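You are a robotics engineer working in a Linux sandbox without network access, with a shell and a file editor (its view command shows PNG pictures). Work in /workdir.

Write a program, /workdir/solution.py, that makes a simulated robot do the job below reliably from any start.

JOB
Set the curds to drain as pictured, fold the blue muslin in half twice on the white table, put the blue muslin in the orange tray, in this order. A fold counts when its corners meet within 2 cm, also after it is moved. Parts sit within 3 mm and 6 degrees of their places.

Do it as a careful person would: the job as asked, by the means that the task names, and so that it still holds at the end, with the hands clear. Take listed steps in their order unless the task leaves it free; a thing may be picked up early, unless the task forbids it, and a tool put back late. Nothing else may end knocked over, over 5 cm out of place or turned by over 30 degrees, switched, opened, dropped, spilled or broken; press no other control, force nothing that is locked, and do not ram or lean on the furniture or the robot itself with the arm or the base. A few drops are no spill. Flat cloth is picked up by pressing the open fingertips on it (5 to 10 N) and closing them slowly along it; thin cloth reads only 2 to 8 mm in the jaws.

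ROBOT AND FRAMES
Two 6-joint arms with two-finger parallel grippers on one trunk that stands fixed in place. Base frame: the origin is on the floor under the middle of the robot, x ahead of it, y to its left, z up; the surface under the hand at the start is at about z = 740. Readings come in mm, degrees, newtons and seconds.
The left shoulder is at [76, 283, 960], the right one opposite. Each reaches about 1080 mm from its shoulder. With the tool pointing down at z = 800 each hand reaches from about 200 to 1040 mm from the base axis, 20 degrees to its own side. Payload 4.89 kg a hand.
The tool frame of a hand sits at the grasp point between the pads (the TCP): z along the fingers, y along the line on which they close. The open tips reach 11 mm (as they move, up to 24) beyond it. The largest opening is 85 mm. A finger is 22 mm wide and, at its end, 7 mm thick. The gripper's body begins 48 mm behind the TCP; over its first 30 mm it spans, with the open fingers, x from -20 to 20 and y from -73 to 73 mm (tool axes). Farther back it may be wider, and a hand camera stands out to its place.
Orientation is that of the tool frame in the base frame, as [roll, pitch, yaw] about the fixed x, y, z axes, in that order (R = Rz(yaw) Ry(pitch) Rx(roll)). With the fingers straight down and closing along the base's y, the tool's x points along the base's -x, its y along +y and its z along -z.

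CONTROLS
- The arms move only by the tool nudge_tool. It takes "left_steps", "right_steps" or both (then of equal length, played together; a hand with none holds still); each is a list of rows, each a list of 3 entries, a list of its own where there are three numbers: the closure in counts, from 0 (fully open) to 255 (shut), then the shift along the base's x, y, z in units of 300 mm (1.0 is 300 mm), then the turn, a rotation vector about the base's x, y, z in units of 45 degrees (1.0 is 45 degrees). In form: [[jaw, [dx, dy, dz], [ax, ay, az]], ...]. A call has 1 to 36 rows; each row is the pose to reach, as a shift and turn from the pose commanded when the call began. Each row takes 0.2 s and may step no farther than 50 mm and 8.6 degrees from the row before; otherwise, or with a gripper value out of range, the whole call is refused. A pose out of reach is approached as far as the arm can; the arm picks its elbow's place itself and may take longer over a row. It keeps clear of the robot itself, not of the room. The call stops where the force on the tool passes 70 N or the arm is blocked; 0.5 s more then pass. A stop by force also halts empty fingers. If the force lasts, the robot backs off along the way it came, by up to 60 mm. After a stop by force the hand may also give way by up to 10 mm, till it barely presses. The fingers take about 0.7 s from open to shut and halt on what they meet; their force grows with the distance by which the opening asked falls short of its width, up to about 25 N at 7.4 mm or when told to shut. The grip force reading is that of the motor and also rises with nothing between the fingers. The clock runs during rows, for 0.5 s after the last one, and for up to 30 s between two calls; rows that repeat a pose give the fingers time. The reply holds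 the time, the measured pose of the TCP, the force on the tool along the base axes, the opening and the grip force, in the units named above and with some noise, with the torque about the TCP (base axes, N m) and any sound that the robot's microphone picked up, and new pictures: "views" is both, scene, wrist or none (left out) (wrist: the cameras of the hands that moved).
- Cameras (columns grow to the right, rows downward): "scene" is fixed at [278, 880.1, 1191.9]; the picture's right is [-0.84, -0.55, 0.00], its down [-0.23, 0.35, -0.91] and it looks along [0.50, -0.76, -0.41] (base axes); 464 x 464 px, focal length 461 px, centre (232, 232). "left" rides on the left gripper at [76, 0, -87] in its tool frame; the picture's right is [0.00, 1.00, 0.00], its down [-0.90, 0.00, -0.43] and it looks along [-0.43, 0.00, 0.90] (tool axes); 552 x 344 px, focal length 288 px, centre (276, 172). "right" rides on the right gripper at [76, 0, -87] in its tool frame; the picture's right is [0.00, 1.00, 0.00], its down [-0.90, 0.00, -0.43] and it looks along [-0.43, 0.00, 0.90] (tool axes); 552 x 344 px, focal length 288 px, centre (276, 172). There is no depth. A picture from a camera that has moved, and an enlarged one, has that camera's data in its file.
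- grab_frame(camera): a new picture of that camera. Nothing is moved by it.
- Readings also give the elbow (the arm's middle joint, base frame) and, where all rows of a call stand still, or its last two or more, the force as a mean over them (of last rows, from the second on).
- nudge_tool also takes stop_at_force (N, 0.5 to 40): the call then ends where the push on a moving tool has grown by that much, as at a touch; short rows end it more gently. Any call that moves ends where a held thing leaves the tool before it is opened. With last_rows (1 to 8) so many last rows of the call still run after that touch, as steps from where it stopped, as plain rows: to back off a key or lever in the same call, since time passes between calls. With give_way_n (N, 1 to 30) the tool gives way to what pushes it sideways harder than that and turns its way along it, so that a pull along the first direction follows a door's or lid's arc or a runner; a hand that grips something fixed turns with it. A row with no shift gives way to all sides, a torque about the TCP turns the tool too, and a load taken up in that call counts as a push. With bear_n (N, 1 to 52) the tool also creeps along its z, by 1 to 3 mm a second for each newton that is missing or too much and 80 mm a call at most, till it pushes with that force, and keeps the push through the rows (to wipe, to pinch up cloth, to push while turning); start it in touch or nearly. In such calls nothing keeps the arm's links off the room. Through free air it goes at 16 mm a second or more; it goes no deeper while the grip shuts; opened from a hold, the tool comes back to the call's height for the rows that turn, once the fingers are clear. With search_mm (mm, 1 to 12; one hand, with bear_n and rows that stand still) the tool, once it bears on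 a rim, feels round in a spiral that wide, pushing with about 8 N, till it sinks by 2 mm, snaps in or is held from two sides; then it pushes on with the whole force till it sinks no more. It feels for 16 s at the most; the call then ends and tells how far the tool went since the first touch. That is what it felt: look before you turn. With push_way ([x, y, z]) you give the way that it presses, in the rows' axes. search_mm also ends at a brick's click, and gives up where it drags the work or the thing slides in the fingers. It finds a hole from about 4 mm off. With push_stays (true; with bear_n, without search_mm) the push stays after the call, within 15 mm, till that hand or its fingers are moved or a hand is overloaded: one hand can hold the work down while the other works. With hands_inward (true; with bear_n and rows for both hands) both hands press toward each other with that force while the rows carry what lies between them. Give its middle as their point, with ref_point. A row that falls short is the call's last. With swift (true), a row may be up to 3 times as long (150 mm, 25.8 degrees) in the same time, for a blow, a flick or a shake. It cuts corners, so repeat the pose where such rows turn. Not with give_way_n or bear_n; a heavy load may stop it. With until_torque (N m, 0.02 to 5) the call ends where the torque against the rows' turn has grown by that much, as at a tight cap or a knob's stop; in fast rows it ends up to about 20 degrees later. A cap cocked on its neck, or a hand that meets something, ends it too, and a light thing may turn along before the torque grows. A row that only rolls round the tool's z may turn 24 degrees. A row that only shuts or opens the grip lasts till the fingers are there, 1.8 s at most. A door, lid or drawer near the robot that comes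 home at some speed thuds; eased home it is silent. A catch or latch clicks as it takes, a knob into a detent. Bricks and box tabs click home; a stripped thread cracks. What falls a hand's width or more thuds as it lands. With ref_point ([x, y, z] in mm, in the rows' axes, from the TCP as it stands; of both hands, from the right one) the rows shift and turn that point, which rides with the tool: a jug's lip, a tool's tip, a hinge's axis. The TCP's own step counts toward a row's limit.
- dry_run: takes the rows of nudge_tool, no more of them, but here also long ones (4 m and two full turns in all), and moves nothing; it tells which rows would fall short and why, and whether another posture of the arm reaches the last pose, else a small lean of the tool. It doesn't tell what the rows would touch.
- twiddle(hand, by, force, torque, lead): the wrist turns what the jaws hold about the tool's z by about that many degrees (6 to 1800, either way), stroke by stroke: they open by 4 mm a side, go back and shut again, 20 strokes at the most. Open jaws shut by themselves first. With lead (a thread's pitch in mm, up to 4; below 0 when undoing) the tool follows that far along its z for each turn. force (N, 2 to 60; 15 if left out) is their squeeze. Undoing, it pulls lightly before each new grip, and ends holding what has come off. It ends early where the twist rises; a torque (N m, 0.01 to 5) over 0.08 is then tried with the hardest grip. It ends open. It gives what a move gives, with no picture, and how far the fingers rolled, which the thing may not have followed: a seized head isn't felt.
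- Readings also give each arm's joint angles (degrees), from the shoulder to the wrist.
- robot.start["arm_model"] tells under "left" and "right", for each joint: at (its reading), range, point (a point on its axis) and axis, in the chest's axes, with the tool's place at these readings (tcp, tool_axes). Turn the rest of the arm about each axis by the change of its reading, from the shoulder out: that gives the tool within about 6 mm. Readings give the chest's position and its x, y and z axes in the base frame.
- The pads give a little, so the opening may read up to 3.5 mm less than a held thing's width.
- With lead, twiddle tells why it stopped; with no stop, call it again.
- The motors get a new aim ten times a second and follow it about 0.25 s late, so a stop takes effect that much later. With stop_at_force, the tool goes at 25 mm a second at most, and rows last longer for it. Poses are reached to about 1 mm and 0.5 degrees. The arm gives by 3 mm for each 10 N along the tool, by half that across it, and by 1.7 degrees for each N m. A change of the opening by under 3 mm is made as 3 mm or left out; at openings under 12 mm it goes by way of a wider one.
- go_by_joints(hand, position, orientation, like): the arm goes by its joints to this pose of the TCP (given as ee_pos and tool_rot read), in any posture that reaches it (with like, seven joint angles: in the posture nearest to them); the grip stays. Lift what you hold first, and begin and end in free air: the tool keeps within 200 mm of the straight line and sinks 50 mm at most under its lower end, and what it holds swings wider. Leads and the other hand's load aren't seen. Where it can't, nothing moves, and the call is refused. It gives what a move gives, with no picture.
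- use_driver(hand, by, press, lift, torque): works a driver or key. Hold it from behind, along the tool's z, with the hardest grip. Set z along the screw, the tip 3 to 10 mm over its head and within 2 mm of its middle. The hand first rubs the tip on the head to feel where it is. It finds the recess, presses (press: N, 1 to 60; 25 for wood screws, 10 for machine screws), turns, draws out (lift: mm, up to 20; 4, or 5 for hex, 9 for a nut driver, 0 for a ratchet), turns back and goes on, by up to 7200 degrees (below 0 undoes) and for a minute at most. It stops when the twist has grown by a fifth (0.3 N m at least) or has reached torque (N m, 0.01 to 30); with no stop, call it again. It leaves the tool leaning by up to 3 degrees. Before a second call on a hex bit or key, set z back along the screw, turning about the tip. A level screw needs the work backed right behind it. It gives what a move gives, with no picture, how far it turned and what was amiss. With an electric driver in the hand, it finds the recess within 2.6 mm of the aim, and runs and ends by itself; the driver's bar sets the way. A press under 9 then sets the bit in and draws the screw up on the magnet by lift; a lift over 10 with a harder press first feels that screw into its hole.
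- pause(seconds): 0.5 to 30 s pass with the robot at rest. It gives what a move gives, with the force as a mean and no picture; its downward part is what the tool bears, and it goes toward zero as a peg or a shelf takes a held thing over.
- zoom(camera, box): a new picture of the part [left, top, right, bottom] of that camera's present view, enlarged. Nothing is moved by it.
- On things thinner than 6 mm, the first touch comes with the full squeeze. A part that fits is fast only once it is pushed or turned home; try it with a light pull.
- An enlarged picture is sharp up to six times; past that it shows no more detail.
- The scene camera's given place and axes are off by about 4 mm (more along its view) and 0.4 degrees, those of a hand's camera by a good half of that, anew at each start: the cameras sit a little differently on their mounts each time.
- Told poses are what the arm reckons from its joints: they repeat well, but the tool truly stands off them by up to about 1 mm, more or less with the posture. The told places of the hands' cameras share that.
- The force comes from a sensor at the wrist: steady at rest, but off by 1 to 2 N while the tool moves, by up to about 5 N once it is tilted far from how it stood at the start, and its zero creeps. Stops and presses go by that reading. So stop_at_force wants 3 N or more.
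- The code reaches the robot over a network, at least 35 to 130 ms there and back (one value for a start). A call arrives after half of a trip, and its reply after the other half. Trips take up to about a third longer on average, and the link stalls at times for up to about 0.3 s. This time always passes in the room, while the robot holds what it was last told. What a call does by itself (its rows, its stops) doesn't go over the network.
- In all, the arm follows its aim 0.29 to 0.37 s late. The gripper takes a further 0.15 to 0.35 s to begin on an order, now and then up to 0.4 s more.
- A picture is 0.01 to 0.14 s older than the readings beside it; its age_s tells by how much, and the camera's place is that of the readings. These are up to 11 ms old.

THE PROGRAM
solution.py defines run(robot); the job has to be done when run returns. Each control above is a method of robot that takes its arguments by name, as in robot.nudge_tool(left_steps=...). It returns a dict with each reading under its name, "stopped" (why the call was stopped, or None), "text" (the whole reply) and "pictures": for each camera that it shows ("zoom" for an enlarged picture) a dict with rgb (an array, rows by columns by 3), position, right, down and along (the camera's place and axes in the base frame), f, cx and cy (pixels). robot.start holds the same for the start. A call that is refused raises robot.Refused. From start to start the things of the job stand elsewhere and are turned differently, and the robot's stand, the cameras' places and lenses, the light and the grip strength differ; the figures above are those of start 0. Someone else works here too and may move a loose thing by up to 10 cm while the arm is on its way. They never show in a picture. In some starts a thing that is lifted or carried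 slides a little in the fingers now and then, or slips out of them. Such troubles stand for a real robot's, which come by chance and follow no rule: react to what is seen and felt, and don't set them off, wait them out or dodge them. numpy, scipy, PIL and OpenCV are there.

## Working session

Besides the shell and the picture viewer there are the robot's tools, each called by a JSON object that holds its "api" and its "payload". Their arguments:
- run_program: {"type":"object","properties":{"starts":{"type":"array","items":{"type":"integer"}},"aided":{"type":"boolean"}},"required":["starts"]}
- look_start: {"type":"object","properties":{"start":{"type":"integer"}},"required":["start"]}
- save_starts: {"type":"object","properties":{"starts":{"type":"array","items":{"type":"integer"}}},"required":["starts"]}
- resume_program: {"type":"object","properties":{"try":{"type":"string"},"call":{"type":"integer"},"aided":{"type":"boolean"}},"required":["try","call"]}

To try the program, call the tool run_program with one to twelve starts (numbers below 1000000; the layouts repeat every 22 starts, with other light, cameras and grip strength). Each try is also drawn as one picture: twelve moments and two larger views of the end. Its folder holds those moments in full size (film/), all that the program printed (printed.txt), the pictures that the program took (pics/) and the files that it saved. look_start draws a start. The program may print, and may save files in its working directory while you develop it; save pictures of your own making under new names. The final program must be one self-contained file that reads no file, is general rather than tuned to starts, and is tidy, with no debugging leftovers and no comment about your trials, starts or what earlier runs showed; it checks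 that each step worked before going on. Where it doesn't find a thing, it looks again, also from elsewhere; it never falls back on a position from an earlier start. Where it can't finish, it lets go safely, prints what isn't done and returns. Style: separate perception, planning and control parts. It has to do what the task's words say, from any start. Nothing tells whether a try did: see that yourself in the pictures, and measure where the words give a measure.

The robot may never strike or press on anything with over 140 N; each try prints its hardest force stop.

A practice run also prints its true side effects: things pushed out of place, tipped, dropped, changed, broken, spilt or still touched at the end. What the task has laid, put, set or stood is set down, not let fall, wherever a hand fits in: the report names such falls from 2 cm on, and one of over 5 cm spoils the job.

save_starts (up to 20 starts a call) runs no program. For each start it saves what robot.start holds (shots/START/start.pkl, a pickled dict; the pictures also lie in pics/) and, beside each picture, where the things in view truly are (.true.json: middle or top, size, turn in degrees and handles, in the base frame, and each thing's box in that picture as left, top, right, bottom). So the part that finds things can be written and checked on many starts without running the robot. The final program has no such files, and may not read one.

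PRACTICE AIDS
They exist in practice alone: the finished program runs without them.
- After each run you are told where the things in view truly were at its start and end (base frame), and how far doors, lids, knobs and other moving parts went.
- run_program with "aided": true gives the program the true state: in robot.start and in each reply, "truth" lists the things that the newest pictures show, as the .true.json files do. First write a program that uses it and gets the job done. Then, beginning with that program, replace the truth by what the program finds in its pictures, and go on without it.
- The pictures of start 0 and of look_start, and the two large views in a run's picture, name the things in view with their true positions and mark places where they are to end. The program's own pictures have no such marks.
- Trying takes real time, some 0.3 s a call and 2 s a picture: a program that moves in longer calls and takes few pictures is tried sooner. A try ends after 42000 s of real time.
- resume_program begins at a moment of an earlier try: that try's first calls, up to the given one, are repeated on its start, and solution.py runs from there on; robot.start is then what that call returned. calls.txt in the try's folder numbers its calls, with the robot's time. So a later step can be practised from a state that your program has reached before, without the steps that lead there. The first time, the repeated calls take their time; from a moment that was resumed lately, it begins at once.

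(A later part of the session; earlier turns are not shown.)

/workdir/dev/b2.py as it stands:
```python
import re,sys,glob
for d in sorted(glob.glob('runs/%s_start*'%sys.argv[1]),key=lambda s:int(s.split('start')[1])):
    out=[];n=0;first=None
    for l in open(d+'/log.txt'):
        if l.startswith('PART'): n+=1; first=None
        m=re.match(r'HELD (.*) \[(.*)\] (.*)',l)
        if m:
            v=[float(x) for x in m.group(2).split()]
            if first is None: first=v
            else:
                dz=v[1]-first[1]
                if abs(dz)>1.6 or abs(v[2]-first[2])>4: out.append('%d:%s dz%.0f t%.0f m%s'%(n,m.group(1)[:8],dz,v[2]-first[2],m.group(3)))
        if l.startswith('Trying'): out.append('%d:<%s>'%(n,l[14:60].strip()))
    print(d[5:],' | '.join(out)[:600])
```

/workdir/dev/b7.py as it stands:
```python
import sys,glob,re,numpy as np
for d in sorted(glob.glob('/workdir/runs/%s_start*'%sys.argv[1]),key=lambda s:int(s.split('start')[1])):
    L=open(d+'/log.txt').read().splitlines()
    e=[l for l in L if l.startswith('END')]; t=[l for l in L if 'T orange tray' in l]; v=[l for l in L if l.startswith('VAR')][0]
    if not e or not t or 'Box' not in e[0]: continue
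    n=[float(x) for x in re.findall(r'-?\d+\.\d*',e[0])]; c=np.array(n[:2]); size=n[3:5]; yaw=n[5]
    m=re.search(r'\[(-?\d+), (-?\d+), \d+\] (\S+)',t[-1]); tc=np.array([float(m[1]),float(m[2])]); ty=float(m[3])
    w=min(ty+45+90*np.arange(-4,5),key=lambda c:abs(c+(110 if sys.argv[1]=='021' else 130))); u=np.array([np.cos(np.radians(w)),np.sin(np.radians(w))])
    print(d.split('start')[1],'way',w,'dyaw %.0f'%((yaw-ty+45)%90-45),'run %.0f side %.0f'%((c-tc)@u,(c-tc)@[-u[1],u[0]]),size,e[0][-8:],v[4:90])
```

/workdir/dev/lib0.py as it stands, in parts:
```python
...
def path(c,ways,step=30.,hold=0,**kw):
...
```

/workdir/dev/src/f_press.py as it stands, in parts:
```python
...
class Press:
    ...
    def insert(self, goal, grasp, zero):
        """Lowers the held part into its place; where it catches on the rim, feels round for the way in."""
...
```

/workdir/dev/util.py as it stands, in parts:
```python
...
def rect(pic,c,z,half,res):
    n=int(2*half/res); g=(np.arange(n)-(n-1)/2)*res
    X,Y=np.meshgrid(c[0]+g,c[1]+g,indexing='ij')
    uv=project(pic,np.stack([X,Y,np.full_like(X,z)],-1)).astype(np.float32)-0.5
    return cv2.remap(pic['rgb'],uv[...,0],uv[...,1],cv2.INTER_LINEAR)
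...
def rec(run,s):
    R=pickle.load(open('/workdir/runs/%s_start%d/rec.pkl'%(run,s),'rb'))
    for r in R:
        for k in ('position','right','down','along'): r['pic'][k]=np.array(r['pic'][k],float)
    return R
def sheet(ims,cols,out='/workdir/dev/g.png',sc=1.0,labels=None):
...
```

{"api": "run_program", "payload": {"starts": [0,1,2,3,5,6,7,9,12,13,14,15], "aided": true}}

```text
start 0: the program ran to its end; ended at 367 s after 231 calls; force stops 0; side effects: none; picture: runs/024_start0/film.png
truly, at the start (base frame, mm): green curd mould middle [851.0, 190.0, 770.0], turned -96.0 degrees; stemmed follower middle [787.0, 323.0, 770.0], turned -85.0 degrees; ring weight middle [772.0, 421.0, 750.0], turned -90.0 degrees; yellow curd mould middle [937.0, 199.0, 770.0], turned -91.0 degrees; stemmed follower middle [772.0, 215.0, 770.0], turned -78.0 degrees; ring weight middle [865.0, 404.0, 750.0], turned -60.0 degrees; red curd mould middle [652.0, 107.0, 770.0], turned -90.0 degrees; stemmed follower middle [888.0, 331.0, 770.0], turned -89.0 degrees; ring weight middle [954.0, 401.0, 750.0], turned -82.0 degrees; pressing bar middle [679.0, 297.0, 746.0], turned -73.0 degrees; blue muslin middle [836.0, -121.0, 740.0], its own corners [[681.0, 38.0, 741.0], [678.0, -265.0, 741.0], [982.0, -273.0, 741.0], [984.0, 29.0, 742.0]], 100% lying open; white table top [950.0, -70.0, 740.0], turned -90.0 degrees; cloth tray top [800.0, -436.0, 744.0], turned -72.0 degrees; orange tray middle [800.0, -436.0, 755.0], turned -72.0 degrees
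truly, at the end (base frame, mm): green curd mould middle [759.0, 106.0, 778.0], turned -96.0 degrees; stemmed follower middle [844.0, 105.0, 822.0], turned -84.0 degrees; ring weight middle [759.0, 106.0, 833.0], turned -93.0 degrees; yellow curd mould middle [845.0, 105.0, 778.0], turned -91.0 degrees; stemmed follower middle [931.0, 105.0, 822.0], turned -78.0 degrees; ring weight middle [843.0, 105.0, 833.0], turned -60.0 degrees; red curd mould middle [931.0, 104.0, 778.0], turned -91.0 degrees; stemmed follower middle [759.0, 105.0, 822.0], turned -84.0 degrees; ring weight middle [931.0, 105.0, 833.0], turned -82.0 degrees; pressing bar middle [846.0, 105.0, 817.0], turned 0.0 degrees; blue muslin middle [808.0, -428.0, 749.0], its own corners [[760.0, -521.0, 746.0], [764.0, -514.0, 745.0], [767.0, -518.0, 745.0], [767.0, -515.0, 749.0]], 26% lying open; white table top [950.0, -70.0, 740.0], turned -90.0 degrees; cloth tray top [800.0, -436.0, 744.0], turned -72.0 degrees; orange tray middle [800.0, -436.0, 755.0], turned -72.0 degrees

start 1: the program ran to its end; ended at 377 s after 231 calls; force stops 0; side effects: none; picture: runs/024_start1/film.png
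truly, at the start (base frame, mm): green curd mould middle [849.0, 198.0, 770.0], turned -85.0 degrees; stemmed follower middle [720.0, 286.0, 770.0], turned -89.0 degrees; ring weight middle [759.0, 383.0, 750.0], turned -80.0 degrees; yellow curd mould middle [942.0, 202.0, 770.0], turned -111.0 degrees; stemmed follower middle [790.0, 273.0, 770.0], turned -89.0 degrees; ring weight middle [845.0, 362.0, 750.0], turned -90.0 degrees; red curd mould middle [758.0, 185.0, 770.0], turned -64.0 degrees; stemmed follower middle [916.0, 291.0, 770.0], turned -80.0 degrees; ring weight middle [954.0, 367.0, 750.0], turned -109.0 degrees; pressing bar middle [657.0, 266.0, 746.0], turned -92.0 degrees; blue muslin middle [836.0, -121.0, 740.0], its own corners [[681.0, 38.0, 741.0], [678.0, -265.0, 741.0], [982.0, -273.0, 741.0], [984.0, 29.0, 742.0]], 100% lying open; white table top [950.0, -70.0, 740.0], turned -90.0 degrees; cloth tray top [919.0, -432.0, 744.0], turned -94.0 degrees
truly, at the end (base frame, mm): green curd mould middle [759.0, 105.0, 778.0], turned -84.0 degrees; stemmed follower middle [759.0, 105.0, 822.0], turned -89.0 degrees; ring weight middle [760.0, 105.0, 833.0], turned -80.0 degrees; yellow curd mould middle [845.0, 105.0, 778.0], turned -111.0 degrees; stemmed follower middle [845.0, 105.0, 822.0], turned -84.0 degrees; ring weight middle [846.0, 105.0, 833.0], turned -91.0 degrees; red curd mould middle [930.0, 105.0, 778.0], turned -24.0 degrees; stemmed follower middle [931.0, 105.0, 822.0], turned -80.0 degrees; ring weight middle [931.0, 105.0, 833.0], turned -109.0 degrees; pressing bar middle [844.0, 106.0, 817.0], turned -180.0 degrees; blue muslin middle [924.0, -437.0, 748.0], its own corners [[847.0, -485.0, 747.0], [851.0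, -491.0, 746.0], [849.0, -495.0, 745.0], [860.0, -503.0, 746.0]], 26% lying open; white table top [950.0, -70.0, 740.0], turned -90.0 degrees; cloth tray top [919.0, -432.0, 744.0], turned -94.0 degrees; orange tray middle [919.0, -432.0, 755.0], turned -94.0 degrees

start 2: the program ran to its end; ended at 343 s after 217 calls; force stops 0; side effects: none; picture: runs/024_start2/film.png
truly, at the start (base frame, mm): green curd mould middle [851.0, 185.0, 770.0], turned -101.0 degrees; stemmed follower middle [767.0, 240.0, 770.0], turned -111.0 degrees; ring weight middle [766.0, 361.0, 750.0], turned -80.0 degrees; yellow curd mould middle [939.0, 213.0, 770.0], turned -82.0 degrees; stemmed follower middle [842.0, 299.0, 770.0], turned -86.0 degrees; ring weight middle [844.0, 393.0, 750.0], turned -66.0 degrees; red curd mould middle [676.0, 99.0, 770.0], turned -75.0 degrees; stemmed follower middle [952.0, 295.0, 770.0], turned -97.0 degrees; ring weight middle [936.0, 370.0, 750.0], turned -78.0 degrees; pressing bar middle [689.0, 309.0, 746.0], turned -84.0 degrees; blue muslin middle [836.0, -121.0, 740.0], its own corners [[681.0, 38.0, 741.0], [678.0, -265.0, 741.0], [982.0, -273.0, 741.0], [984.0, 29.0, 742.0]], 100% lying open; white table top [950.0, -70.0, 740.0], turned -90.0 degrees; cloth tray top [947.0, -468.0, 744.0], turned -124.0 degrees
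truly, at the end (base frame, mm): green curd mould middle [759.0, 105.0, 778.0], turned -102.0 degrees; stemmed follower middle [845.0, 105.0, 822.0], turned -111.0 degrees; ring weight middle [845.0, 105.0, 833.0], turned -80.0 degrees; yellow curd mould middle [845.0, 105.0, 778.0], turned -82.0 degrees; stemmed follower middle [759.0, 105.0, 822.0], turned -86.0 degrees; ring weight middle [759.0, 105.0, 833.0], turned -66.0 degrees; red curd mould middle [931.0, 105.0, 778.0], turned -75.0 degrees; stemmed follower middle [931.0, 105.0, 822.0], turned -98.0 degrees; ring weight middle [932.0, 104.0, 833.0], turned -78.0 degrees; pressing bar middle [845.0, 105.0, 817.0], turned 0.0 degrees; blue muslin middle [652.0, -209.0, 746.0], its own corners [[578.0, -263.0, 744.0], [584.0, -267.0, 739.0], [586.0, -272.0, 735.0], [589.0, -274.0, 743.0]], 24% lying open; white table top [950.0, -70.0, 740.0], turned -90.0 degrees; cloth tray top [947.0, -468.0, 744.0], turned -124.0 degrees

start 3: the program ran to its end; ended at 352 s after 213 calls; force stops 0; side effects: none; picture: runs/024_start3/film.png
truly, at the start (base frame, mm): green curd mould middle [847.0, 181.0, 770.0], turned -78.0 degrees; stemmed follower middle [749.0, 284.0, 770.0], turned -84.0 degrees; ring weight middle [766.0, 387.0, 750.0], turned -63.0 degrees; yellow curd mould middle [938.0, 202.0, 770.0], turned -104.0 degrees; stemmed follower middle [874.0, 311.0, 770.0], turned -86.0 degrees; ring weight middle [855.0, 408.0, 750.0], turned -119.0 degrees; red curd mould middle [752.0, 192.0, 770.0], turned -90.0 degrees; stemmed follower middle [1021.0, 283.0, 770.0], turned -80.0 degrees; ring weight middle [956.0, 383.0, 750.0], turned -77.0 degrees; pressing bar middle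 [682.0, 245.0, 746.0], turned -85.0 degrees; blue muslin middle [836.0, -121.0, 740.0], its own corners [[681.0, 38.0, 741.0], [678.0, -265.0, 741.0], [982.0, -273.0, 741.0], [984.0, 29.0, 742.0]], 100% lying open; white table top [950.0, -70.0, 740.0], turned -90.0 degrees; cloth tray top [867.0, -447.0, 744.0], turned -114.0 degrees; old wedge middle [717.0, 764.0, 752.0], turned 10.0 degrees; mustard portion middle [600.0, 765.0, 752.0], turned -90.0 degrees
truly, at the end (base frame, mm): green curd mould middle [759.0, 104.0, 778.0], turned -78.0 degrees; stemmed follower middle [845.0, 104.0, 822.0], turned -84.0 degrees; ring weight middle [845.0, 104.0, 833.0], turned -63.0 degrees; yellow curd mould middle [845.0, 105.0, 778.0], turned -104.0 degrees; stemmed follower middle [759.0, 104.0, 822.0], turned -86.0 degrees; ring weight middle [760.0, 104.0, 833.0], turned -120.0 degrees; red curd mould middle [931.0, 105.0, 778.0], turned -60.0 degrees; stemmed follower middle [931.0, 105.0, 822.0], turned -80.0 degrees; ring weight middle [932.0, 105.0, 833.0], turned -77.0 degrees; pressing bar middle [846.0, 104.0, 817.0], turned 0.0 degrees; blue muslin middle [650.0, -118.0, 740.0], its own corners [[576.0, 32.0, 717.0], [587.0, -268.0, 739.0], [588.0, -272.0, 738.0], [583.0, 28.0, 716.0]], 50% lying open; white table top [950.0, -70.0, 740.0], turned -90.0 degrees; cloth tray top [867.0, -447.0, 744.0], turned -114.0 degrees; leaflet middle [1113.0, -7.0, 873.0], turned -86.0 degrees

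start 5: the program ran to its end; ended at 373 s after 229 calls; force stops 0; side effects: none; picture: runs/024_start5/film.png
truly, at the start (base frame, mm): green curd mould middle [851.0, 174.0, 770.0], turned -85.0 degrees; stemmed follower middle [766.0, 305.0, 770.0], turned -88.0 degrees; ring weight middle [817.0, 431.0, 750.0], turned -87.0 degrees; yellow curd mould middle [956.0, 181.0, 770.0], turned -68.0 degrees; stemmed follower middle [853.0, 277.0, 770.0], turned -88.0 degrees; ring weight middle [877.0, 357.0, 750.0], turned -95.0 degrees; red curd mould middle [756.0, 189.0, 770.0], turned -116.0 degrees; stemmed follower middle [937.0, 280.0, 770.0], turned -80.0 degrees; ring weight middle [957.0, 356.0, 750.0], turned -86.0 degrees; pressing bar middle [651.0, 303.0, 746.0], turned -95.0 degrees; blue muslin middle [836.0, -121.0, 740.0], its own corners [[681.0, 38.0, 741.0], [678.0, -265.0, 741.0], [982.0, -273.0, 741.0], [984.0, 29.0, 742.0]], 100% lying open; white table top [950.0, -70.0, 740.0], turned -90.0 degrees; cloth tray top [883.0, -441.0, 744.0], turned -122.0 degrees; orange tray middle [883.0, -441.0, 755.0], turned -122.0 degrees
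truly, at the end (base frame, mm): green curd mould middle [759.0, 105.0, 778.0], turned -85.0 degrees; stemmed follower middle [759.0, 105.0, 822.0], turned -87.0 degrees; ring weight middle [759.0, 105.0, 833.0], turned -87.0 degrees; yellow curd mould middle [845.0, 105.0, 778.0], turned -68.0 degrees; stemmed follower middle [845.0, 105.0, 822.0], turned -88.0 degrees; ring weight middle [845.0, 105.0, 833.0], turned -95.0 degrees; red curd mould middle [931.0, 105.0, 778.0], turned -86.0 degrees; ring weight middle [931.0, 105.0, 833.0], turned -86.0 degrees; pressing bar middle [845.0, 105.0, 817.0], turned -180.0 degrees; blue muslin middle [884.0, -445.0, 749.0], its own corners [[908.0, -540.0, 746.0], [902.0, -535.0, 746.0], [905.0, -538.0, 745.0], [904.0, -533.0, 749.0]], 27% lying open; white table top [950.0, -70.0, 740.0], turned -90.0 degrees; cloth tray top [883.0, -441.0, 744.0], turned -122.0 degrees; orange tray middle [883.0, -441.0, 755.0], turned -122.0 degrees

start 6: the program ran to its end; ended at 375 s after 229 calls; force stops 0; side effects: none; picture: runs/024_start6/film.png
truly, at the start (base frame, mm): green curd mould middle [840.0, 195.0, 770.0], turned -87.0 degrees; stemmed follower middle [778.0, 302.0, 770.0], turned -106.0 degrees; ring weight middle [783.0, 402.0, 750.0], turned -92.0 degrees; yellow curd mould middle [949.0, 184.0, 770.0], turned -100.0 degrees; stemmed follower middle [878.0, 339.0, 770.0], turned -91.0 degrees; ring weight middle [867.0, 416.0, 750.0], turned -71.0 degrees; red curd mould middle [761.0, 195.0, 770.0], turned -80.0 degrees; stemmed follower middle [938.0, 259.0, 770.0], turned -90.0 degrees; ring weight middle [962.0, 377.0, 750.0], turned -114.0 degrees; pressing bar middle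 [661.0, 225.0, 746.0], turned -87.0 degrees; blue muslin middle [836.0, -121.0, 740.0], its own corners [[681.0, 38.0, 741.0], [678.0, -265.0, 741.0], [982.0, -273.0, 741.0], [984.0, 29.0, 742.0]], 100% lying open; white table top [950.0, -70.0, 740.0], turned -90.0 degrees; cloth tray top [820.0, -440.0, 744.0], turned -105.0 degrees; mustard portion middle [600.0, 765.0, 752.0], turned -90.0 degrees
truly, at the end (base frame, mm): green curd mould middle [759.0, 105.0, 778.0], turned -87.0 degrees; stemmed follower middle [845.0, 105.0, 822.0], turned -105.0 degrees; ring weight middle [845.0, 105.0, 833.0], turned -92.0 degrees; yellow curd mould middle [845.0, 105.0, 778.0], turned -100.0 degrees; stemmed follower middle [758.0, 106.0, 822.0], turned -91.0 degrees; ring weight middle [758.0, 105.0, 833.0], turned -78.0 degrees; red curd mould middle [931.0, 105.0, 778.0], turned -80.0 degrees; stemmed follower middle [931.0, 105.0, 822.0], turned -90.0 degrees; ring weight middle [931.0, 105.0, 833.0], turned -113.0 degrees; pressing bar middle [846.0, 105.0, 817.0], turned 0.0 degrees; blue muslin middle [826.0, -432.0, 749.0], its own corners [[738.0, -499.0, 745.0], [745.0, -464.0, 746.0], [744.0, -468.0, 745.0], [753.0, -486.0, 750.0]], 25% lying open; white table top [950.0, -70.0, 740.0], turned -90.0 degrees; cloth tray top [820.0, -440.0, 744.0], turned -105.0 degrees; orange tray middle [820.0, -440.0, 755.0], turned -105.0 degrees

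start 7: the program ran to its end; ended at 411 s after 250 calls; force stops 0; side effects: none; picture: runs/024_start7/film.png
truly, at the start (base frame, mm): green curd mould middle [847.0, 216.0, 770.0], turned -88.0 degrees; stemmed follower middle [755.0, 280.0, 770.0], turned -100.0 degrees; ring weight middle [864.0, 441.0, 750.0], turned -77.0 degrees; yellow curd mould middle [936.0, 212.0, 770.0], turned -105.0 degrees; stemmed follower middle [857.0, 341.0, 770.0], turned -81.0 degrees; ring weight middle [756.0, 361.0, 750.0], turned -81.0 degrees; red curd mould middle [660.0, 95.0, 770.0], turned -75.0 degrees; stemmed follower middle [1011.0, 325.0, 770.0], turned -99.0 degrees; ring weight middle [921.0, 378.0, 750.0], turned -90.0 degrees; pressing bar middle [686.0, 258.0, 746.0], turned -93.0 degrees; blue muslin middle [836.0, -121.0, 740.0], its own corners [[681.0, 38.0, 741.0], [678.0, -265.0, 741.0], [982.0, -273.0, 741.0], [984.0, 29.0, 742.0]], 100% lying open; white table top [950.0, -70.0, 740.0], turned -90.0 degrees; cloth tray top [937.0, -432.0, 744.0], turned -76.0 degrees
truly, at the end (base frame, mm): green curd mould middle [759.0, 105.0, 778.0], turned -88.0 degrees; stemmed follower middle [844.0, 105.0, 822.0], turned -101.0 degrees; ring weight middle [759.0, 105.0, 833.0], turned -78.0 degrees; yellow curd mould middle [845.0, 105.0, 778.0], turned -105.0 degrees; stemmed follower middle [759.0, 105.0, 822.0], turned -81.0 degrees; ring weight middle [845.0, 105.0, 833.0], turned -81.0 degrees; red curd mould middle [930.0, 105.0, 778.0], turned -75.0 degrees; stemmed follower middle [930.0, 106.0, 822.0], turned -100.0 degrees; ring weight middle [930.0, 105.0, 833.0], turned -90.0 degrees; pressing bar middle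 [845.0, 105.0, 817.0], turned 180.0 degrees; blue muslin middle [938.0, -421.0, 750.0], its own corners [[887.0, -508.0, 750.0], [887.0, -504.0, 748.0], [885.0, -508.0, 745.0], [893.0, -499.0, 752.0]], 27% lying open; white table top [950.0, -70.0, 740.0], turned -90.0 degrees; cloth tray top [937.0, -432.0, 744.0], turned -76.0 degrees; orange tray middle [937.0, -432.0, 755.0], turned -76.0 degrees

start 9: the program ran to its end; ended at 389 s after 229 calls; force stops 0; side effects: none; picture: runs/024_start9/film.png
truly, at the start (base frame, mm): green curd mould middle [847.0, 211.0, 770.0], turned -101.0 degrees; stemmed follower middle [758.0, 229.0, 770.0], turned -94.0 degrees; ring weight middle [883.0, 439.0, 750.0], turned -85.0 degrees; yellow curd mould middle [959.0, 184.0, 770.0], turned -78.0 degrees; stemmed follower middle [819.0, 326.0, 770.0], turned -100.0 degrees; ring weight middle [807.0, 405.0, 750.0], turned -82.0 degrees; red curd mould middle [663.0, 91.0, 770.0], turned -89.0 degrees; stemmed follower middle [960.0, 285.0, 770.0], turned -85.0 degrees; ring weight middle [920.0, 363.0, 750.0], turned -70.0 degrees; pressing bar middle [657.0, 274.0, 746.0], turned -100.0 degrees; blue muslin middle [836.0, -121.0, 740.0], its own corners [[681.0, 38.0, 741.0], [678.0, -265.0, 741.0], [982.0, -273.0, 741.0], [984.0, 29.0, 742.0]], 100% lying open; white table top [950.0, -70.0, 740.0], turned -90.0 degrees; cloth tray top [873.0, -448.0, 744.0], turned -76.0 degrees; mustard portion middle [600.0, 765.0, 752.0], turned -90.0 degrees
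truly, at the end (base frame, mm): green curd mould middle [759.0, 105.0, 778.0], turned -102.0 degrees; stemmed follower middle [845.0, 105.0, 822.0], turned -94.0 degrees; ring weight middle [760.0, 105.0, 833.0], turned -85.0 degrees; yellow curd mould middle [845.0, 106.0, 778.0], turned -77.0 degrees; stemmed follower middle [760.0, 105.0, 822.0], turned -100.0 degrees; ring weight middle [846.0, 105.0, 833.0], turned -81.0 degrees; red curd mould middle [931.0, 106.0, 778.0], turned -89.0 degrees; stemmed follower middle [932.0, 106.0, 822.0], turned -84.0 degrees; ring weight middle [932.0, 106.0, 833.0], turned -70.0 degrees; pressing bar middle [845.0, 105.0, 817.0], turned 180.0 degrees; blue muslin middle [878.0, -441.0, 753.0], its own corners [[833.0, -525.0, 751.0], [828.0, -523.0, 749.0], [828.0, -528.0, 745.0], [834.0, -518.0, 754.0]], 25% lying open; white table top [950.0, -70.0, 740.0], turned -90.0 degrees; cloth tray top [873.0, -448.0, 744.0], turned -76.0 degrees; orange tray middle [873.0, -448.0, 755.0], turned -76.0 degrees

start 12: the program ran to its end; ended at 410 s after 249 calls; force stops 0; side effects: none; picture: runs/024_start12/film.png
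truly, at the start (base frame, mm): green curd mould middle [861.0, 183.0, 770.0], turned -103.0 degrees; stemmed follower middle [769.0, 279.0, 770.0], turned -65.0 degrees; ring weight middle [749.0, 376.0, 750.0], turned -73.0 degrees; yellow curd mould middle [945.0, 207.0, 770.0], turned -90.0 degrees; stemmed follower middle [852.0, 308.0, 770.0], turned -111.0 degrees; ring weight middle [867.0, 417.0, 750.0], turned -100.0 degrees; red curd mould middle [767.0, 191.0, 770.0], turned -92.0 degrees; stemmed follower middle [951.0, 328.0, 770.0], turned -99.0 degrees; ring weight middle [930.0, 415.0, 750.0], turned -85.0 degrees; pressing bar middle [661.0, 213.0, 746.0], turned -81.0 degrees; blue muslin middle [836.0, -121.0, 740.0], its own corners [[681.0, 38.0, 741.0], [678.0, -265.0, 741.0], [982.0, -273.0, 741.0], [984.0, 29.0, 742.0]], 100% lying open; white table top [950.0, -70.0, 740.0], turned -90.0 degrees; cloth tray top [860.0, -410.0, 744.0], turned -94.0 degrees; orange tray middle [860.0, -410.0, 755.0], turned -94.0 degrees
truly, at the end (base frame, mm): green curd mould middle [759.0, 105.0, 778.0], turned -103.0 degrees; stemmed follower middle [845.0, 105.0, 822.0], turned -56.0 degrees; ring weight middle [845.0, 105.0, 833.0], turned -73.0 degrees; yellow curd mould middle [845.0, 105.0, 778.0], turned -92.0 degrees; stemmed follower middle [931.0, 105.0, 822.0], turned -111.0 degrees; ring weight middle [759.0, 104.0, 833.0], turned -101.0 degrees; red curd mould middle [931.0, 105.0, 778.0], turned -122.0 degrees; stemmed follower middle [759.0, 105.0, 822.0], turned -99.0 degrees; ring weight middle [932.0, 105.0, 833.0], turned -85.0 degrees; pressing bar middle [846.0, 105.0, 817.0], turned 0.0 degrees; blue muslin middle [860.0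, -408.0, 750.0], its own corners [[790.0, -467.0, 748.0], [797.0, -477.0, 746.0], [796.0, -481.0, 745.0], [802.0, -475.0, 750.0]], 26% lying open; white table top [950.0, -70.0, 740.0], turned -90.0 degrees; cloth tray top [860.0, -410.0, 744.0], turned -94.0 degrees; orange tray middle [860.0, -410.0, 755.0], turned -94.0 degrees

start 13: the program ran to its end; ended at 391 s after 229 calls; force stops 0; side effects: none; picture: runs/024_start13/film.png
truly, at the start (base frame, mm): green curd mould middle [863.0, 210.0, 770.0], turned -93.0 degrees; stemmed follower middle [773.0, 195.0, 770.0], turned -102.0 degrees; ring weight middle [778.0, 380.0, 750.0], turned -79.0 degrees; yellow curd mould middle [1019.0, 203.0, 770.0], turned -104.0 degrees; stemmed follower middle [769.0, 297.0, 770.0], turned -74.0 degrees; ring weight middle [854.0, 363.0, 750.0], turned -82.0 degrees; red curd mould middle [677.0, 89.0, 770.0], turned -66.0 degrees; stemmed follower middle [941.0, 294.0, 770.0], turned -71.0 degrees; ring weight middle [929.0, 369.0, 750.0], turned -117.0 degrees; pressing bar middle [678.0, 314.0, 746.0], turned -102.0 degrees; blue muslin middle [836.0, -121.0, 740.0], its own corners [[681.0, 38.0, 741.0], [678.0, -265.0, 741.0], [982.0, -273.0, 741.0], [984.0, 29.0, 742.0]], 100% lying open; white table top [950.0, -70.0, 740.0], turned -90.0 degrees; cloth tray top [816.0, -449.0, 744.0], turned -85.0 degrees; orange tray middle [816.0, -449.0, 755.0], turned -85.0 degrees
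truly, at the end (base frame, mm): green curd mould middle [759.0, 104.0, 778.0], turned -93.0 degrees; stemmed follower middle [931.0, 105.0, 822.0], turned -102.0 degrees; ring weight middle [759.0, 105.0, 833.0], turned -79.0 degrees; yellow curd mould middle [845.0, 105.0, 778.0], turned -105.0 degrees; stemmed follower middle [845.0, 105.0, 822.0], turned -74.0 degrees; ring weight middle [845.0, 104.0, 833.0], turned -81.0 degrees; red curd mould middle [931.0, 105.0, 778.0], turned -66.0 degrees; stemmed follower middle [759.0, 105.0, 822.0], turned -71.0 degrees; ring weight middle [931.0, 105.0, 833.0], turned -117.0 degrees; pressing bar middle [847.0, 105.0, 817.0], turned 180.0 degrees; blue muslin middle [814.0, -441.0, 748.0], its own corners [[754.0, -509.0, 747.0], [756.0, -519.0, 745.0], [757.0, -521.0, 745.0], [767.0, -518.0, 747.0]], 26% lying open; white table top [950.0, -70.0, 740.0], turned -90.0 degrees; cloth tray top [816.0, -449.0, 744.0], turned -85.0 degrees; orange tray middle [816.0, -449.0, 755.0], turned -85.0 degrees

start 14: the program ran to its end; ended at 407 s after 254 calls; force stops 0; side effects: none; picture: runs/024_start14/film.png
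truly, at the start (base frame, mm): green curd mould middle [852.0, 217.0, 770.0], turned -97.0 degrees; stemmed follower middle [750.0, 292.0, 770.0], turned -89.0 degrees; ring weight middle [764.0, 356.0, 750.0], turned -85.0 degrees; yellow curd mould middle [931.0, 219.0, 770.0], turned -92.0 degrees; stemmed follower middle [847.0, 301.0, 770.0], turned -90.0 degrees; ring weight middle [832.0, 365.0, 750.0], turned -98.0 degrees; red curd mould middle [758.0, 208.0, 770.0], turned -94.0 degrees; stemmed follower middle [940.0, 301.0, 770.0], turned -105.0 degrees; ring weight middle [953.0, 403.0, 750.0], turned -56.0 degrees; pressing bar middle [671.0, 260.0, 746.0], turned -92.0 degrees; blue muslin middle [836.0, -121.0, 740.0], its own corners [[681.0, 38.0, 741.0], [678.0, -265.0, 741.0], [982.0, -273.0, 741.0], [984.0, 29.0, 742.0]], 100% lying open; white table top [950.0, -70.0, 740.0], turned -90.0 degrees; cloth tray top [921.0, -419.0, 744.0], turned -87.0 degrees; orange tray middle [921.0, -419.0, 755.0], turned -87.0 degrees
truly, at the end (base frame, mm): green curd mould middle [759.0, 105.0, 778.0], turned -98.0 degrees; stemmed follower middle [759.0, 105.0, 822.0], turned -89.0 degrees; ring weight middle [845.0, 105.0, 833.0], turned -84.0 degrees; yellow curd mould middle [845.0, 105.0, 778.0], turned -92.0 degrees; stemmed follower middle [845.0, 105.0, 822.0], turned -90.0 degrees; ring weight middle [932.0, 104.0, 833.0], turned -99.0 degrees; red curd mould middle [931.0, 104.0, 778.0], turned -94.0 degrees; stemmed follower middle [931.0, 104.0, 822.0], turned -105.0 degrees; ring weight middle [759.0, 105.0, 833.0], turned -56.0 degrees; pressing bar middle [846.0, 105.0, 817.0], turned 180.0 degrees; blue muslin middle [924.0, -416.0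, 748.0], its own corners [[861.0, -483.0, 746.0], [858.0, -482.0, 745.0], [860.0, -485.0, 745.0], [872.0, -490.0, 747.0]], 26% lying open; white table top [950.0, -70.0, 740.0], turned -90.0 degrees; cloth tray top [921.0, -419.0, 744.0], turned -87.0 degrees; orange tray middle [921.0, -419.0, 755.0], turned -87.0 degrees

start 15: the program ran to its end; ended at 365 s after 236 calls; force stops 0; side effects: none; picture: runs/024_start15/film.png
truly, at the start (base frame, mm): green curd mould middle [851.0, 182.0, 770.0], turned -91.0 degrees; stemmed follower middle [772.0, 344.0, 770.0], turned -81.0 degrees; ring weight middle [764.0, 416.0, 750.0], turned -97.0 degrees; yellow curd mould middle [926.0, 188.0, 770.0], turned -91.0 degrees; stemmed follower middle [847.0, 296.0, 770.0], turned -84.0 degrees; ring weight middle [852.0, 366.0, 750.0], turned -71.0 degrees; red curd mould middle [777.0, 207.0, 770.0], turned -90.0 degrees; stemmed follower middle [932.0, 280.0, 770.0], turned -92.0 degrees; ring weight middle [930.0, 394.0, 750.0], turned -106.0 degrees; pressing bar middle [684.0, 280.0, 746.0], turned -85.0 degrees; blue muslin middle [836.0, -121.0, 740.0], its own corners [[681.0, 38.0, 741.0], [678.0, -265.0, 741.0], [982.0, -273.0, 741.0], [984.0, 29.0, 742.0]], 100% lying open; white table top [950.0, -70.0, 740.0], turned -90.0 degrees; cloth tray top [841.0, -441.0, 744.0], turned -84.0 degrees
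truly, at the end (base frame, mm): green curd mould middle [759.0, 105.0, 778.0], turned -91.0 degrees; stemmed follower middle [759.0, 105.0, 822.0], turned -81.0 degrees; ring weight middle [759.0, 105.0, 833.0], turned -98.0 degrees; yellow curd mould middle [845.0, 105.0, 778.0], turned -91.0 degrees; stemmed follower middle [845.0, 105.0, 822.0], turned -84.0 degrees; ring weight middle [932.0, 106.0, 833.0], turned -71.0 degrees; red curd mould middle [931.0, 105.0, 778.0], turned -93.0 degrees; stemmed follower middle [931.0, 105.0, 822.0], turned -93.0 degrees; ring weight middle [845.0, 105.0, 833.0], turned -106.0 degrees; pressing bar middle [845.0, 105.0, 817.0], turned 0.0 degrees; blue muslin middle [848.0, -432.0, 749.0], its own corners [[791.0, -507.0, 751.0], [790.0, -510.0, 747.0], [787.0, -514.0, 745.0], [795.0, -503.0, 752.0]], 27% lying open; white table top [950.0, -70.0, 740.0], turned -90.0 degrees; cloth tray top [841.0, -441.0, 744.0], turned -84.0 degrees; orange tray middle [841.0, -441.0, 755.0], turned -84.0 degrees
```

```bash
cd /workdir; python3 dev/b2.py 024; python3 dev/st.py 024 fold1,clampA,pinchB,mid,arc,open,fold2,clamp4,hang,laid,end; grep -h "Not done\|job is done" runs/024_start*/log.txt; python3 dev/b7.py 024
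```

```text
024_start0 5:follower dz-3 t0 m0.41 | 9:weight dz-2 t-0 m0.5
024_start1 1:green mo dz-17 t-1 m0.52
024_start2 
024_start3 6:follower dz2 t0 m0.51
024_start5 
024_start6 7:bar dz-3 t1 m0.52 | 10:weight dz-11 t-0 m0.39
024_start7 7:<the fingers met something on their way to the>
024_start9 6:follower dz2 t0 m0.46
024_start12 2:<the yellow mould is not in the fingers> | 6:follower dz-13 t1 m0.64
024_start13 
024_start14 1:<the green mould is not in the fingers>
024_start15 3:red moul dz-10 t-0 m0.47 | 3:red moul dz-11 t-1 m0.46
0: {} | fold1 A(-12,36,0) B(-20,-266,-6) dA(-5,6,1) dB(-2,5,5) | clampA B+(0,1) w2.0 | pinchB B+(3,2) w3.5 | B+(5,-5) | B+(4,-4) | arc *30* e(2,5,24) | open *23* e(-1,4,18) | fold2 *21* e(-2,5,16) B(-17,-4) dA(-6,2,-4) dB(-2,4,5) | clamp4 *14* e(-7,-2,6) w4.0 | hang *12* e(0,2,8) w3.3 | laid *12* e(-1,0,8) | end *10* e(-2,-2,2) top765
1: {} | fold1 A(-13,34,0) B(-18,-268,-4) dA(-4,6,1) dB(-2,5,5) | clampA B+(0,0) w2.0 | pinchB B+(2,0) w8.4 | B+(2,-1) | B+(0,0) | arc *26* e(5,0,24) | open *22* e(4,-2,19) | fold2 *12* e(4,-2,8) B(-20,-4) dA(-8,6,3) dB(-1,5,4) | clamp4 *18* e(-2,-3,3) w4.3 | hang *17* e(0,-3,2) w3.2 | laid *17* e(0,-4,2) | end *22* e(4,-1,1) top765
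2: {} | fold1 A(-13,35,0) B(-18,-268,-4) dA(-4,6,1) dB(-1,5,5) | clampA B+(0,0) w2.0 | pinchB B+(3,0) w4.0 | B+(4,-3) | B+(3,-2) | arc *28* e(3,5,24) | open *23* e(-1,6,18) | fold2 *16* e(-2,1,6) B(-16,-4) dA(-11,11,1) dB(-2,5,4) | <uslin in the tray; the second fold came out askew.>
3: {} | fold1 A(-12,34,0) B(-18,-268,-4) dA(-5,5,1) dB(-1,4,5) | clampA B+(0,0) w2.0 | pinchB B+(3,2) w8.0 | < tool; the commanded pose is now the measured one.>
5: {} | fold1 A(-13,34,0) B(-18,-268,-4) dA(-4,6,1) dB(-1,5,5) | clampA B+(0,0) w2.0 | pinchB B+(3,0) w2.0 | B+(4,-3) | B+(4,-2) | arc *27* e(2,4,23) | open *23* e(4,-1,19) | fold2 *9* e(2,-2,4) B(-22,-8) dA(-2,-4,-4) dB(-1,5,3) | clamp4 *9* e(-2,-4,4) w3.6 | hang *9* e(2,0,5) w3.2 | laid *9* e(2,-2,4) | end *9* e(2,0,2) top777
6: {} | fold1 A(-10,36,0) B(-18,-266,-5) dA(-5,6,2) dB(-2,5,4) | clampA B+(0,1) w2.1 | pinchB B+(4,2) w2.9 | B+(4,0) | B+(0,2) | arc *26* e(4,1,24) | open *31* e(2,-2,27) | fold2 *32* e(12,-21,10) B(-22,-4) dA(-15,-15,-23) dB(-2,5,4) | clamp4 *34* e(8,-24,2) w3.2 | hang *34* e(2,-25,5) w2.5 | laid *33* e(0,-25,2) | end *36* e(1,-26,2) top779
7: {} | < the fingers met something on their way to the bar> | fold1 A(-12,36,0) B(-17,-266,-4) dA(-5,6,1) dB(-2,5,4) | clampA B+(0,0) w2.0 | pinchB B+(3,1) w7.5 | B+(4,-7) | B+(2,-4) | arc *28* e(5,4,24) | open *25* e(2,4,20) | fold2 *13* e(0,2,5) B(-16,-6) dA(-2,-7,-8) dB(-1,5,2) | clamp4 *8* e(-2,2,2) w3.7 | hang *7* e(0,2,0) w2.7 | laid *7* e(0,2,1) | end *14* e(4,2,4) top771
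9: {} | fold1 A(-13,34,0) B(-18,-268,-4) dA(-4,6,1) dB(-1,5,5) | clampA B+(0,0) w1.9 | pinchB B+(4,1) w8.1 | B+(4,-6) | B+(2,-2) | arc *29* e(4,4,24) | open *26* e(2,4,20) | fold2 *13* e(0,2,4) B(-18,-6) dA(0,-8,-6) dB(-2,5,3) | clamp4 *7* e(0,2,1) w3.7 | hang *9* e(0,3,-3) w3.3 | laid *9* e(0,4,-1) | end *15* e(6,4,6) top772
12: {} | <ying again: the yellow mould is not in the fingers> | fold1 A(-12,34,0) B(-17,-268,-4) dA(-4,6,1) dB(-2,5,3) | clampA B+(0,0) w1.9 | pinchB B+(4,1) w3.1 | B+(5,-6) | B+(6,-7) | arc *26* e(0,8,22) | open *25* e(-2,8,21) | fold2 *17* e(-4,8,8) B(-14,-3) dA(-9,3,-5) dB(-2,5,0) | clamp4 *15* e(-6,8,2) w3.7 | hang *15* e(-2,9,1) w3.1 | laid *14* e(-2,8,2) | end *16* e(0,8,4) top780
13: {} | fold1 A(-12,35,0) B(-17,-268,-4) dA(-5,6,1) dB(0,5,5) | clampA B+(0,0) w1.9 | pinchB B+(2,1) w6.8 | B+(2,-6) | B+(0,-6) | arc *30* e(6,5,25) | open *24* e(4,4,20) | fold2 *15* e(2,4,10) B(-18,-4) dA(-6,4,-1) dB(-1,4,5) | clamp4 *12* e(-2,4,1) w4.9 | hang *11* e(0,4,-1) w3.4 | laid *11* e(0,4,0) | end *16* e(4,6,2) top762
14: {} | <rying again: the green mould is not in the fingers> | fold1 A(-12,35,0) B(-16,-268,-4) dA(-4,6,1) dB(-1,5,4) | clampA B+(0,0) w2.1 | pinchB B+(3,1) w6.8 | B+(4,-6) | B+(0,-5) | arc *32* e(6,6,26) | open *23* e(6,-4,16) | fold2 *23* e(6,-4,16) B(-18,-4) dA(-7,1,-5) dB(-2,4,5) | clamp4 *13* e(2,-7,2) w4.4 | hang *14* e(4,-6,1) w3.6 | laid *13* e(4,-6,0) | end *16* e(8,-3,2) top763
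15: {} | fold1 A(-13,35,0) B(-18,-268,-4) dA(-4,6,1) dB(-1,5,5) | clampA B+(0,0) w2.0 | pinchB B+(3,0) w6.8 | B+(4,-5) | B+(4,-4) | arc *27* e(6,6,22) | open *22* e(3,5,18) | fold2 *16* e(0,6,10) B(-17,-4) dA(-5,-2,0) dB(-2,5,5) | clamp4 *9* e(-1,6,2) w4.0 | hang *9* e(-2,6,-2) w3.2 | laid *10* e(-2,6,1) | end *15* e(4,7,6) top776
The job is done.
The job is done.
The job is done.
The job is done.
The job is done.
The job is done.
Not done: the muslin's second fold, putting the muslin in the tray; the second fold came out askew.
Not done: the muslin's second fold, putting the muslin in the tray; stopped in row 4 (left hand): the held thing left the tool; the commanded pose is now the measured one.
The job is done.
The job is done.
The job is done.
The job is done.
1 way -139.0 dyaw -2 run -6 side 7 [157.6, 146.3] p.True_) {}
6 way -150.0 dyaw -1 run -7 side -0 [152.6, 162.1] p.True_) {}
7 way -121.0 dyaw 1 run -10 side -4 [156.7, 156.2] p.True_) {}
9 way -121.0 dyaw 4 run -13 side 5 [160.7, 145.1] p.True_) {}
15 way -129.0 dyaw 1 run -10 side -3 [159.2, 154.0] p.True_) {}
```

```bash
cd /workdir; grep -h FOLD2 runs/024_start*/log.txt; grep -A40 "NOTE clampA" runs/024_start3/log.txt | cut -c1-220; echo; grep -A30 "NOTE pinchB" runs/024_start6/log.txt | cut -c1-220
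```

```text
FOLD2 [ -33.9 -129.3  -20.6 -267.6  129.9 -263.4  116.3 -124.4] Box(centre=array([  47.7, -196.2,    0. ]), size=array([155.8, 152.7]), yaw=4.549267292022705)
FOLD2 [ -22.7 -136.   -20.6 -269.8  125.9 -278.3  132.4 -142. ] Box(centre=array([  53.1, -206.4,    0. ]), size=array([162. , 143.4]), yaw=-2.82623291015625)
FOLD2 [ -34.5 -133.7  -16.8 -272.7  131.4 -264.9  123.3 -136.8] Box(centre=array([  48.2, -198.6,    0. ]), size=array([161.3, 149.4]), yaw=3.715402126312256)
FOLD2 [ -32.5 -132.8  -17.8 -273.   128.  -267.1  116.4 -130. ] Box(centre=array([  47.2, -200.2,    0. ]), size=array([156.6, 150.1]), yaw=3.6465790271759033)
FOLD2 [ -26.5 -133.2  -17.1 -275.8  127.1 -276.3  129.  -143.8] Box(centre=array([  51.3, -206.3,    0. ]), size=array([159., 148.]), yaw=-0.2786712646484375)
FOLD2 [ -33.7 -130.1  -17.5 -269.3  129.5 -263.8  123.4 -127. ] Box(centre=array([  47.8, -195.1,    0. ]), size=array([161.3, 150.5]), yaw=2.1894328594207764)
FOLD2 [ -27.3 -139.4  -18.  -267.7  131.  -268.   126.4 -154.2] Box(centre=array([  51.5, -204.9,    0. ]), size=array([160., 136.]), yaw=0.6360855102539062)
FOLD2 [ -29.1 -120.6  -23.1 -266.6  122.8 -271.6  126.3 -138.6] Box(centre=array([  46.9, -196.1,    0. ]), size=array([161.9, 150.9]), yaw=-2.60675048828125)
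FOLD2 [ -15.1 -129.   -19.4 -285.1  126.1 -281.4  134.3 -160.4] Box(centre=array([  54.9, -211.8,    0. ]), size=array([160.3, 159.2]), yaw=-4.206695556640625)
FOLD2 [ -33.9 -126.6  -17.6 -269.2  129.  -263.3  122.3 -124. ] Box(centre=array([  47.6, -194.6,    0. ]), size=array([160.8, 150.7]), yaw=2.0319411754608154)
FOLD2 [ -31.1 -125.1  -18.6 -267.6  128.8 -265.1  124.5 -122.9] Box(centre=array([  48.5, -193.8,    0. ]), size=array([161., 152.]), yaw=0.7337285280227661)
NOTE clampA [[[589.0, 37.0, 749.0], [583.0, -265.0, 739.0], [584.0, -270.0, 735.0], [594.0, 32.0, 746.0]], 754.0, [85.3, 2.0], [0.0, 41.0]]
#205 337.0 left [723.1, 12.0, 767.6] [179.6, 0.1, -180.0] F [0.6, -0.7, 0.2] w 40.5 0.1  
#206 338.8 left [723.5, 11.1, 763.3] [-180.0, 0.2, -180.0] F [-1.7, -0.5, 6.6] w 40.7 1.0  
#207 342.1 left [723.2, -9.6, 765.6] [179.7, 0.1, -179.7] F [-4.0, 1.7, 8.4] w 8.0 16.5  
   CLOTH [[590, 37, 749], [586, -264, 740], [587, -269, 739], [594, 31, 746]] 754.0 0.51
NOTE pinchB [[[590.0, 37.0, 749.0], [586.0, -264.0, 740.0], [587.0, -269.0, 739.0], [594.0, 31.0, 746.0]], 754.0, [8.0, 2.0], [16.5, 41.3]]
#208 343.5 left [723.3, -19.5, 797.2] [-179.8, -0.2, -179.7] F [0.2, -0.4, -0.3] w 0.0 32.6 stopped in row 4 (left hand): the held thing left the tool;  
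#208 343.5 right [577.2, 9.1, 800.4] [-123.6, 23.5, -103.9] F [-0.2, -4.5, 2.4] w 2.0 41.2 stopped in row 4 (left hand): the held thing left the tool;  
   CLOTH [[591, 22, 801], [587, -267, 739], [587, -272, 739], [594, 18, 796]] 801.0 0.5
Not done: the muslin's second fold, putting the muslin in the tray; stopped in row 4 (left hand): the held thing left the tool; the commanded pose is now the measured one.
#209 344.4 left [723.4, -19.5, 797.3] [-179.8, -0.2, -179.8] F [0.1, -0.7, -0.1] w 0.0 32.9  
#209 344.4 right [577.1, 9.0, 800.5] [-123.5, 23.4, -103.8] F [-0.8, -4.2, 2.7] w 2.0 40.3  
#210 346.2 left [723.4, -19.5, 797.3] [-179.8, -0.2, -179.8] F [-0.1, -0.9, -0.3] w 20.0 0.1  
#211 348.3 left [723.4, -19.4, 960.5] [-179.8, -0.2, -179.7] F [-0.5, -1.4, -0.7] w 20.0 0.1  
#212 350.0 right [577.1, 9.0, 800.5] [-123.5, 23.4, -103.8] F [-0.8, -4.6, 2.5] w 22.0 0.1  
   CLOTH [[577, 32, 717], [587, -268, 739], [588, -272, 738], [584, 28, 715]] 754.0 0.5
#213 352.4 right [533.7, 7.8, 960.1] [-123.6, 23.4, -103.8] F [-0.4, -4.8, 2.5] w 22.0 0.0  

NOTE pinchB [[[591.0, 39.0, 749.0], [586.0, -262.0, 740.0], [587.0, -267.0, 739.0], [596.0, 33.0, 746.0]], 757.0, [2.9, 2.1], [9.8, 29.5]]
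#208 331.7 left [720.2, -107.4, 848.3] [-175.9, -0.5, 179.5] F [-6.7, 0.2, 1.3] w 2.5 9.3  
#208 331.7 right [575.7, -109.0, 868.6] [171.0, 60.2, 170.0] F [5.3, 1.7, -4.6] w 2.1 29.8  
   CLOTH [[593, -110, 874], [586, -264, 739], [587, -269, 739], [596, -109, 869]] 874.0 0.3
NOTE mid [[[593.0, -110.0, 874.0], [586.0, -264.0, 739.0], [587.0, -269.0, 739.0], [596.0, -109.0, 869.0]], 874.0, [2.5, 2.1], [9.3, 29.8]]
#209 335.4 left [717.3, -209.8, 777.1] [-164.7, -0.1, -180.0] F [-11.8, -4.8, 0.0] w 2.5 9.3  
#209 335.4 right [574.2, -252.3, 770.5] [119.3, -0.4, 90.3] F [11.2, 5.9, -1.2] w 2.5 30.8  
   CLOTH [[585, -263, 764], [583, -262, 740], [584, -267, 738], [590, -264, 762]] 768.0 0.24
NOTE mid [[[585.0, -263.0, 764.0], [583.0, -262.0, 740.0], [584.0, -267.0, 738.0], [590.0, -264.0, 762.0]], 768.0, [2.5, 2.5], [9.3, 30.8]]
NOTE arc [[[585.0, -263.0, 764.0], [583.0, -262.0, 740.0], [584.0, -267.0, 738.0], [590.0, -264.0, 762.0]], 768.0, [2.5, 2.5], [9.3, 30.8]]
#210 338.1 left [714.8, -211.3, 776.4] [-164.6, -0.3, -179.9] F [-0.3, 0.0, -0.6] w 30.4 0.1  
   CLOTH [[581, -265, 763], [579, -258, 740], [580, -263, 734], [586, -266, 761]] 782.0 0.24
#211 340.6 left [678.0, -89.4, 955.6] [179.7, 1.0, 179.6] F [0.4, -0.4, -0.2] w 85.1 0.1  
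#212 342.3 right [570.1, -253.9, 768.6] [120.0, -0.3, 90.1] F [0.3, 1.6, -3.6] w 16.0 0.1  
   CLOTH [[576, -262, 758], [579, -257, 734], [581, -262, 732], [589, -262, 762]] 770.0 0.24
NOTE open [[[576.0, -262.0, 758.0], [579.0, -257.0, 734.0], [581.0, -262.0, 732.0], [589.0, -262.0, 762.0]], 770.0, [85.1, 16.0], [0.0, 0.1]]
#213 344.4 right [514.3, -253.7, 754.4] [119.9, 0.2, 89.7] F [-0.6, 1.1, -2.8] w 44.8 0.0  
   CLOTH [[583, -289, 735], [578, -258, 739], [580, -263, 735], [598, -274, 758]] 768.0 0.26
#214 345.9 left [626.4, -164.3, 1024.1] [179.8, -0.4, 179.6] F [0.2, -0.1, -0.3] w 85.1 0.0  
KEEP 33 folded
NOTE fold2 [[[583.0, -289.0, 735.0], [578.0, -258.0, 739.0], [580.0, -263.0, 735.0], [598.0, -274.0, 758.0]], 768.0, [85.1, 44.8], [0.0, 0.1]]
FOLD2 [ -15.1 -129.   -19.4 -285.1  126.1 -281.4  134.3 -160.4] Box(centre=array([  54.9, -211.8,    0. ]), size=array([160.3, 159.2]), yaw=-4.206695556640625)
#216 349.2 left [600.3, 250.3, 1000.3] [-179.9, 0.3, -179.6] F [0.0, -0.1, 0.0] w 85.1 0.1  
#217 351.3 right [574.1, -272.4, 751.5] [120.4, -0.2, 114.9] F [0.2, 2.5, -2.6] w 60.4 0.1  
#218 352.2 right [575.0, -273.1, 753.0] [119.9, 0.0, 114.9] F [0.2, 2.2, -2.4] w 60.4 0.0  
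#219 354.1 right [575.3, -273.2, 755.3] [119.2, 0.0, 114.9] F [1.6, 4.2, 3.8] w 3.2 32.9  
   CLOTH [[585, -290, 754], [580, -257, 749], [583, -261, 748], [593, -277, 747]] 781.0 0.26
NOTE clamp4 [[[585.0, -290.0, 754.0], [580.0, -257.0, 749.0], [583.0, -261.0, 748.0], [593.0, -277.0, 747.0]], 781.0, [85.1, 3.2], [0.0, 32.9]]
#220 357.4 right [656.6, -200.9, 987.9] [-179.4, 0.2, 114.9] F [-0.3, -0.6, -0.8] w 2.5 32.9  
   CLOTH [[665, -219, 988], [651, -190, 975], [653, -194, 974], [661, -210, 971]] 988.0 0.09
#221 359.5 right [822.3, -358.1, 1064.1] [-180.0, 0.1, 114.8] F [-0.2, -0.1, -0.3] w 2.5 32.6  
```

```bash
cd /workdir; python3 - <<'E'
import sys; sys.path.insert(0,'/workdir/dev')
from util import *
ims=[];lab=[]
for s in (0,1,2,5,6,7,9,12,13,14,15):
    r=[r for r in rec('024',s) if r['tag']=='folded'][-1]
    im=rect(r['pic'],(660,-200),745,115,0.75); ims.append(im); lab.append(s)
sheet(ims,4,labels=lab)
E
```

```text
(no output)
```

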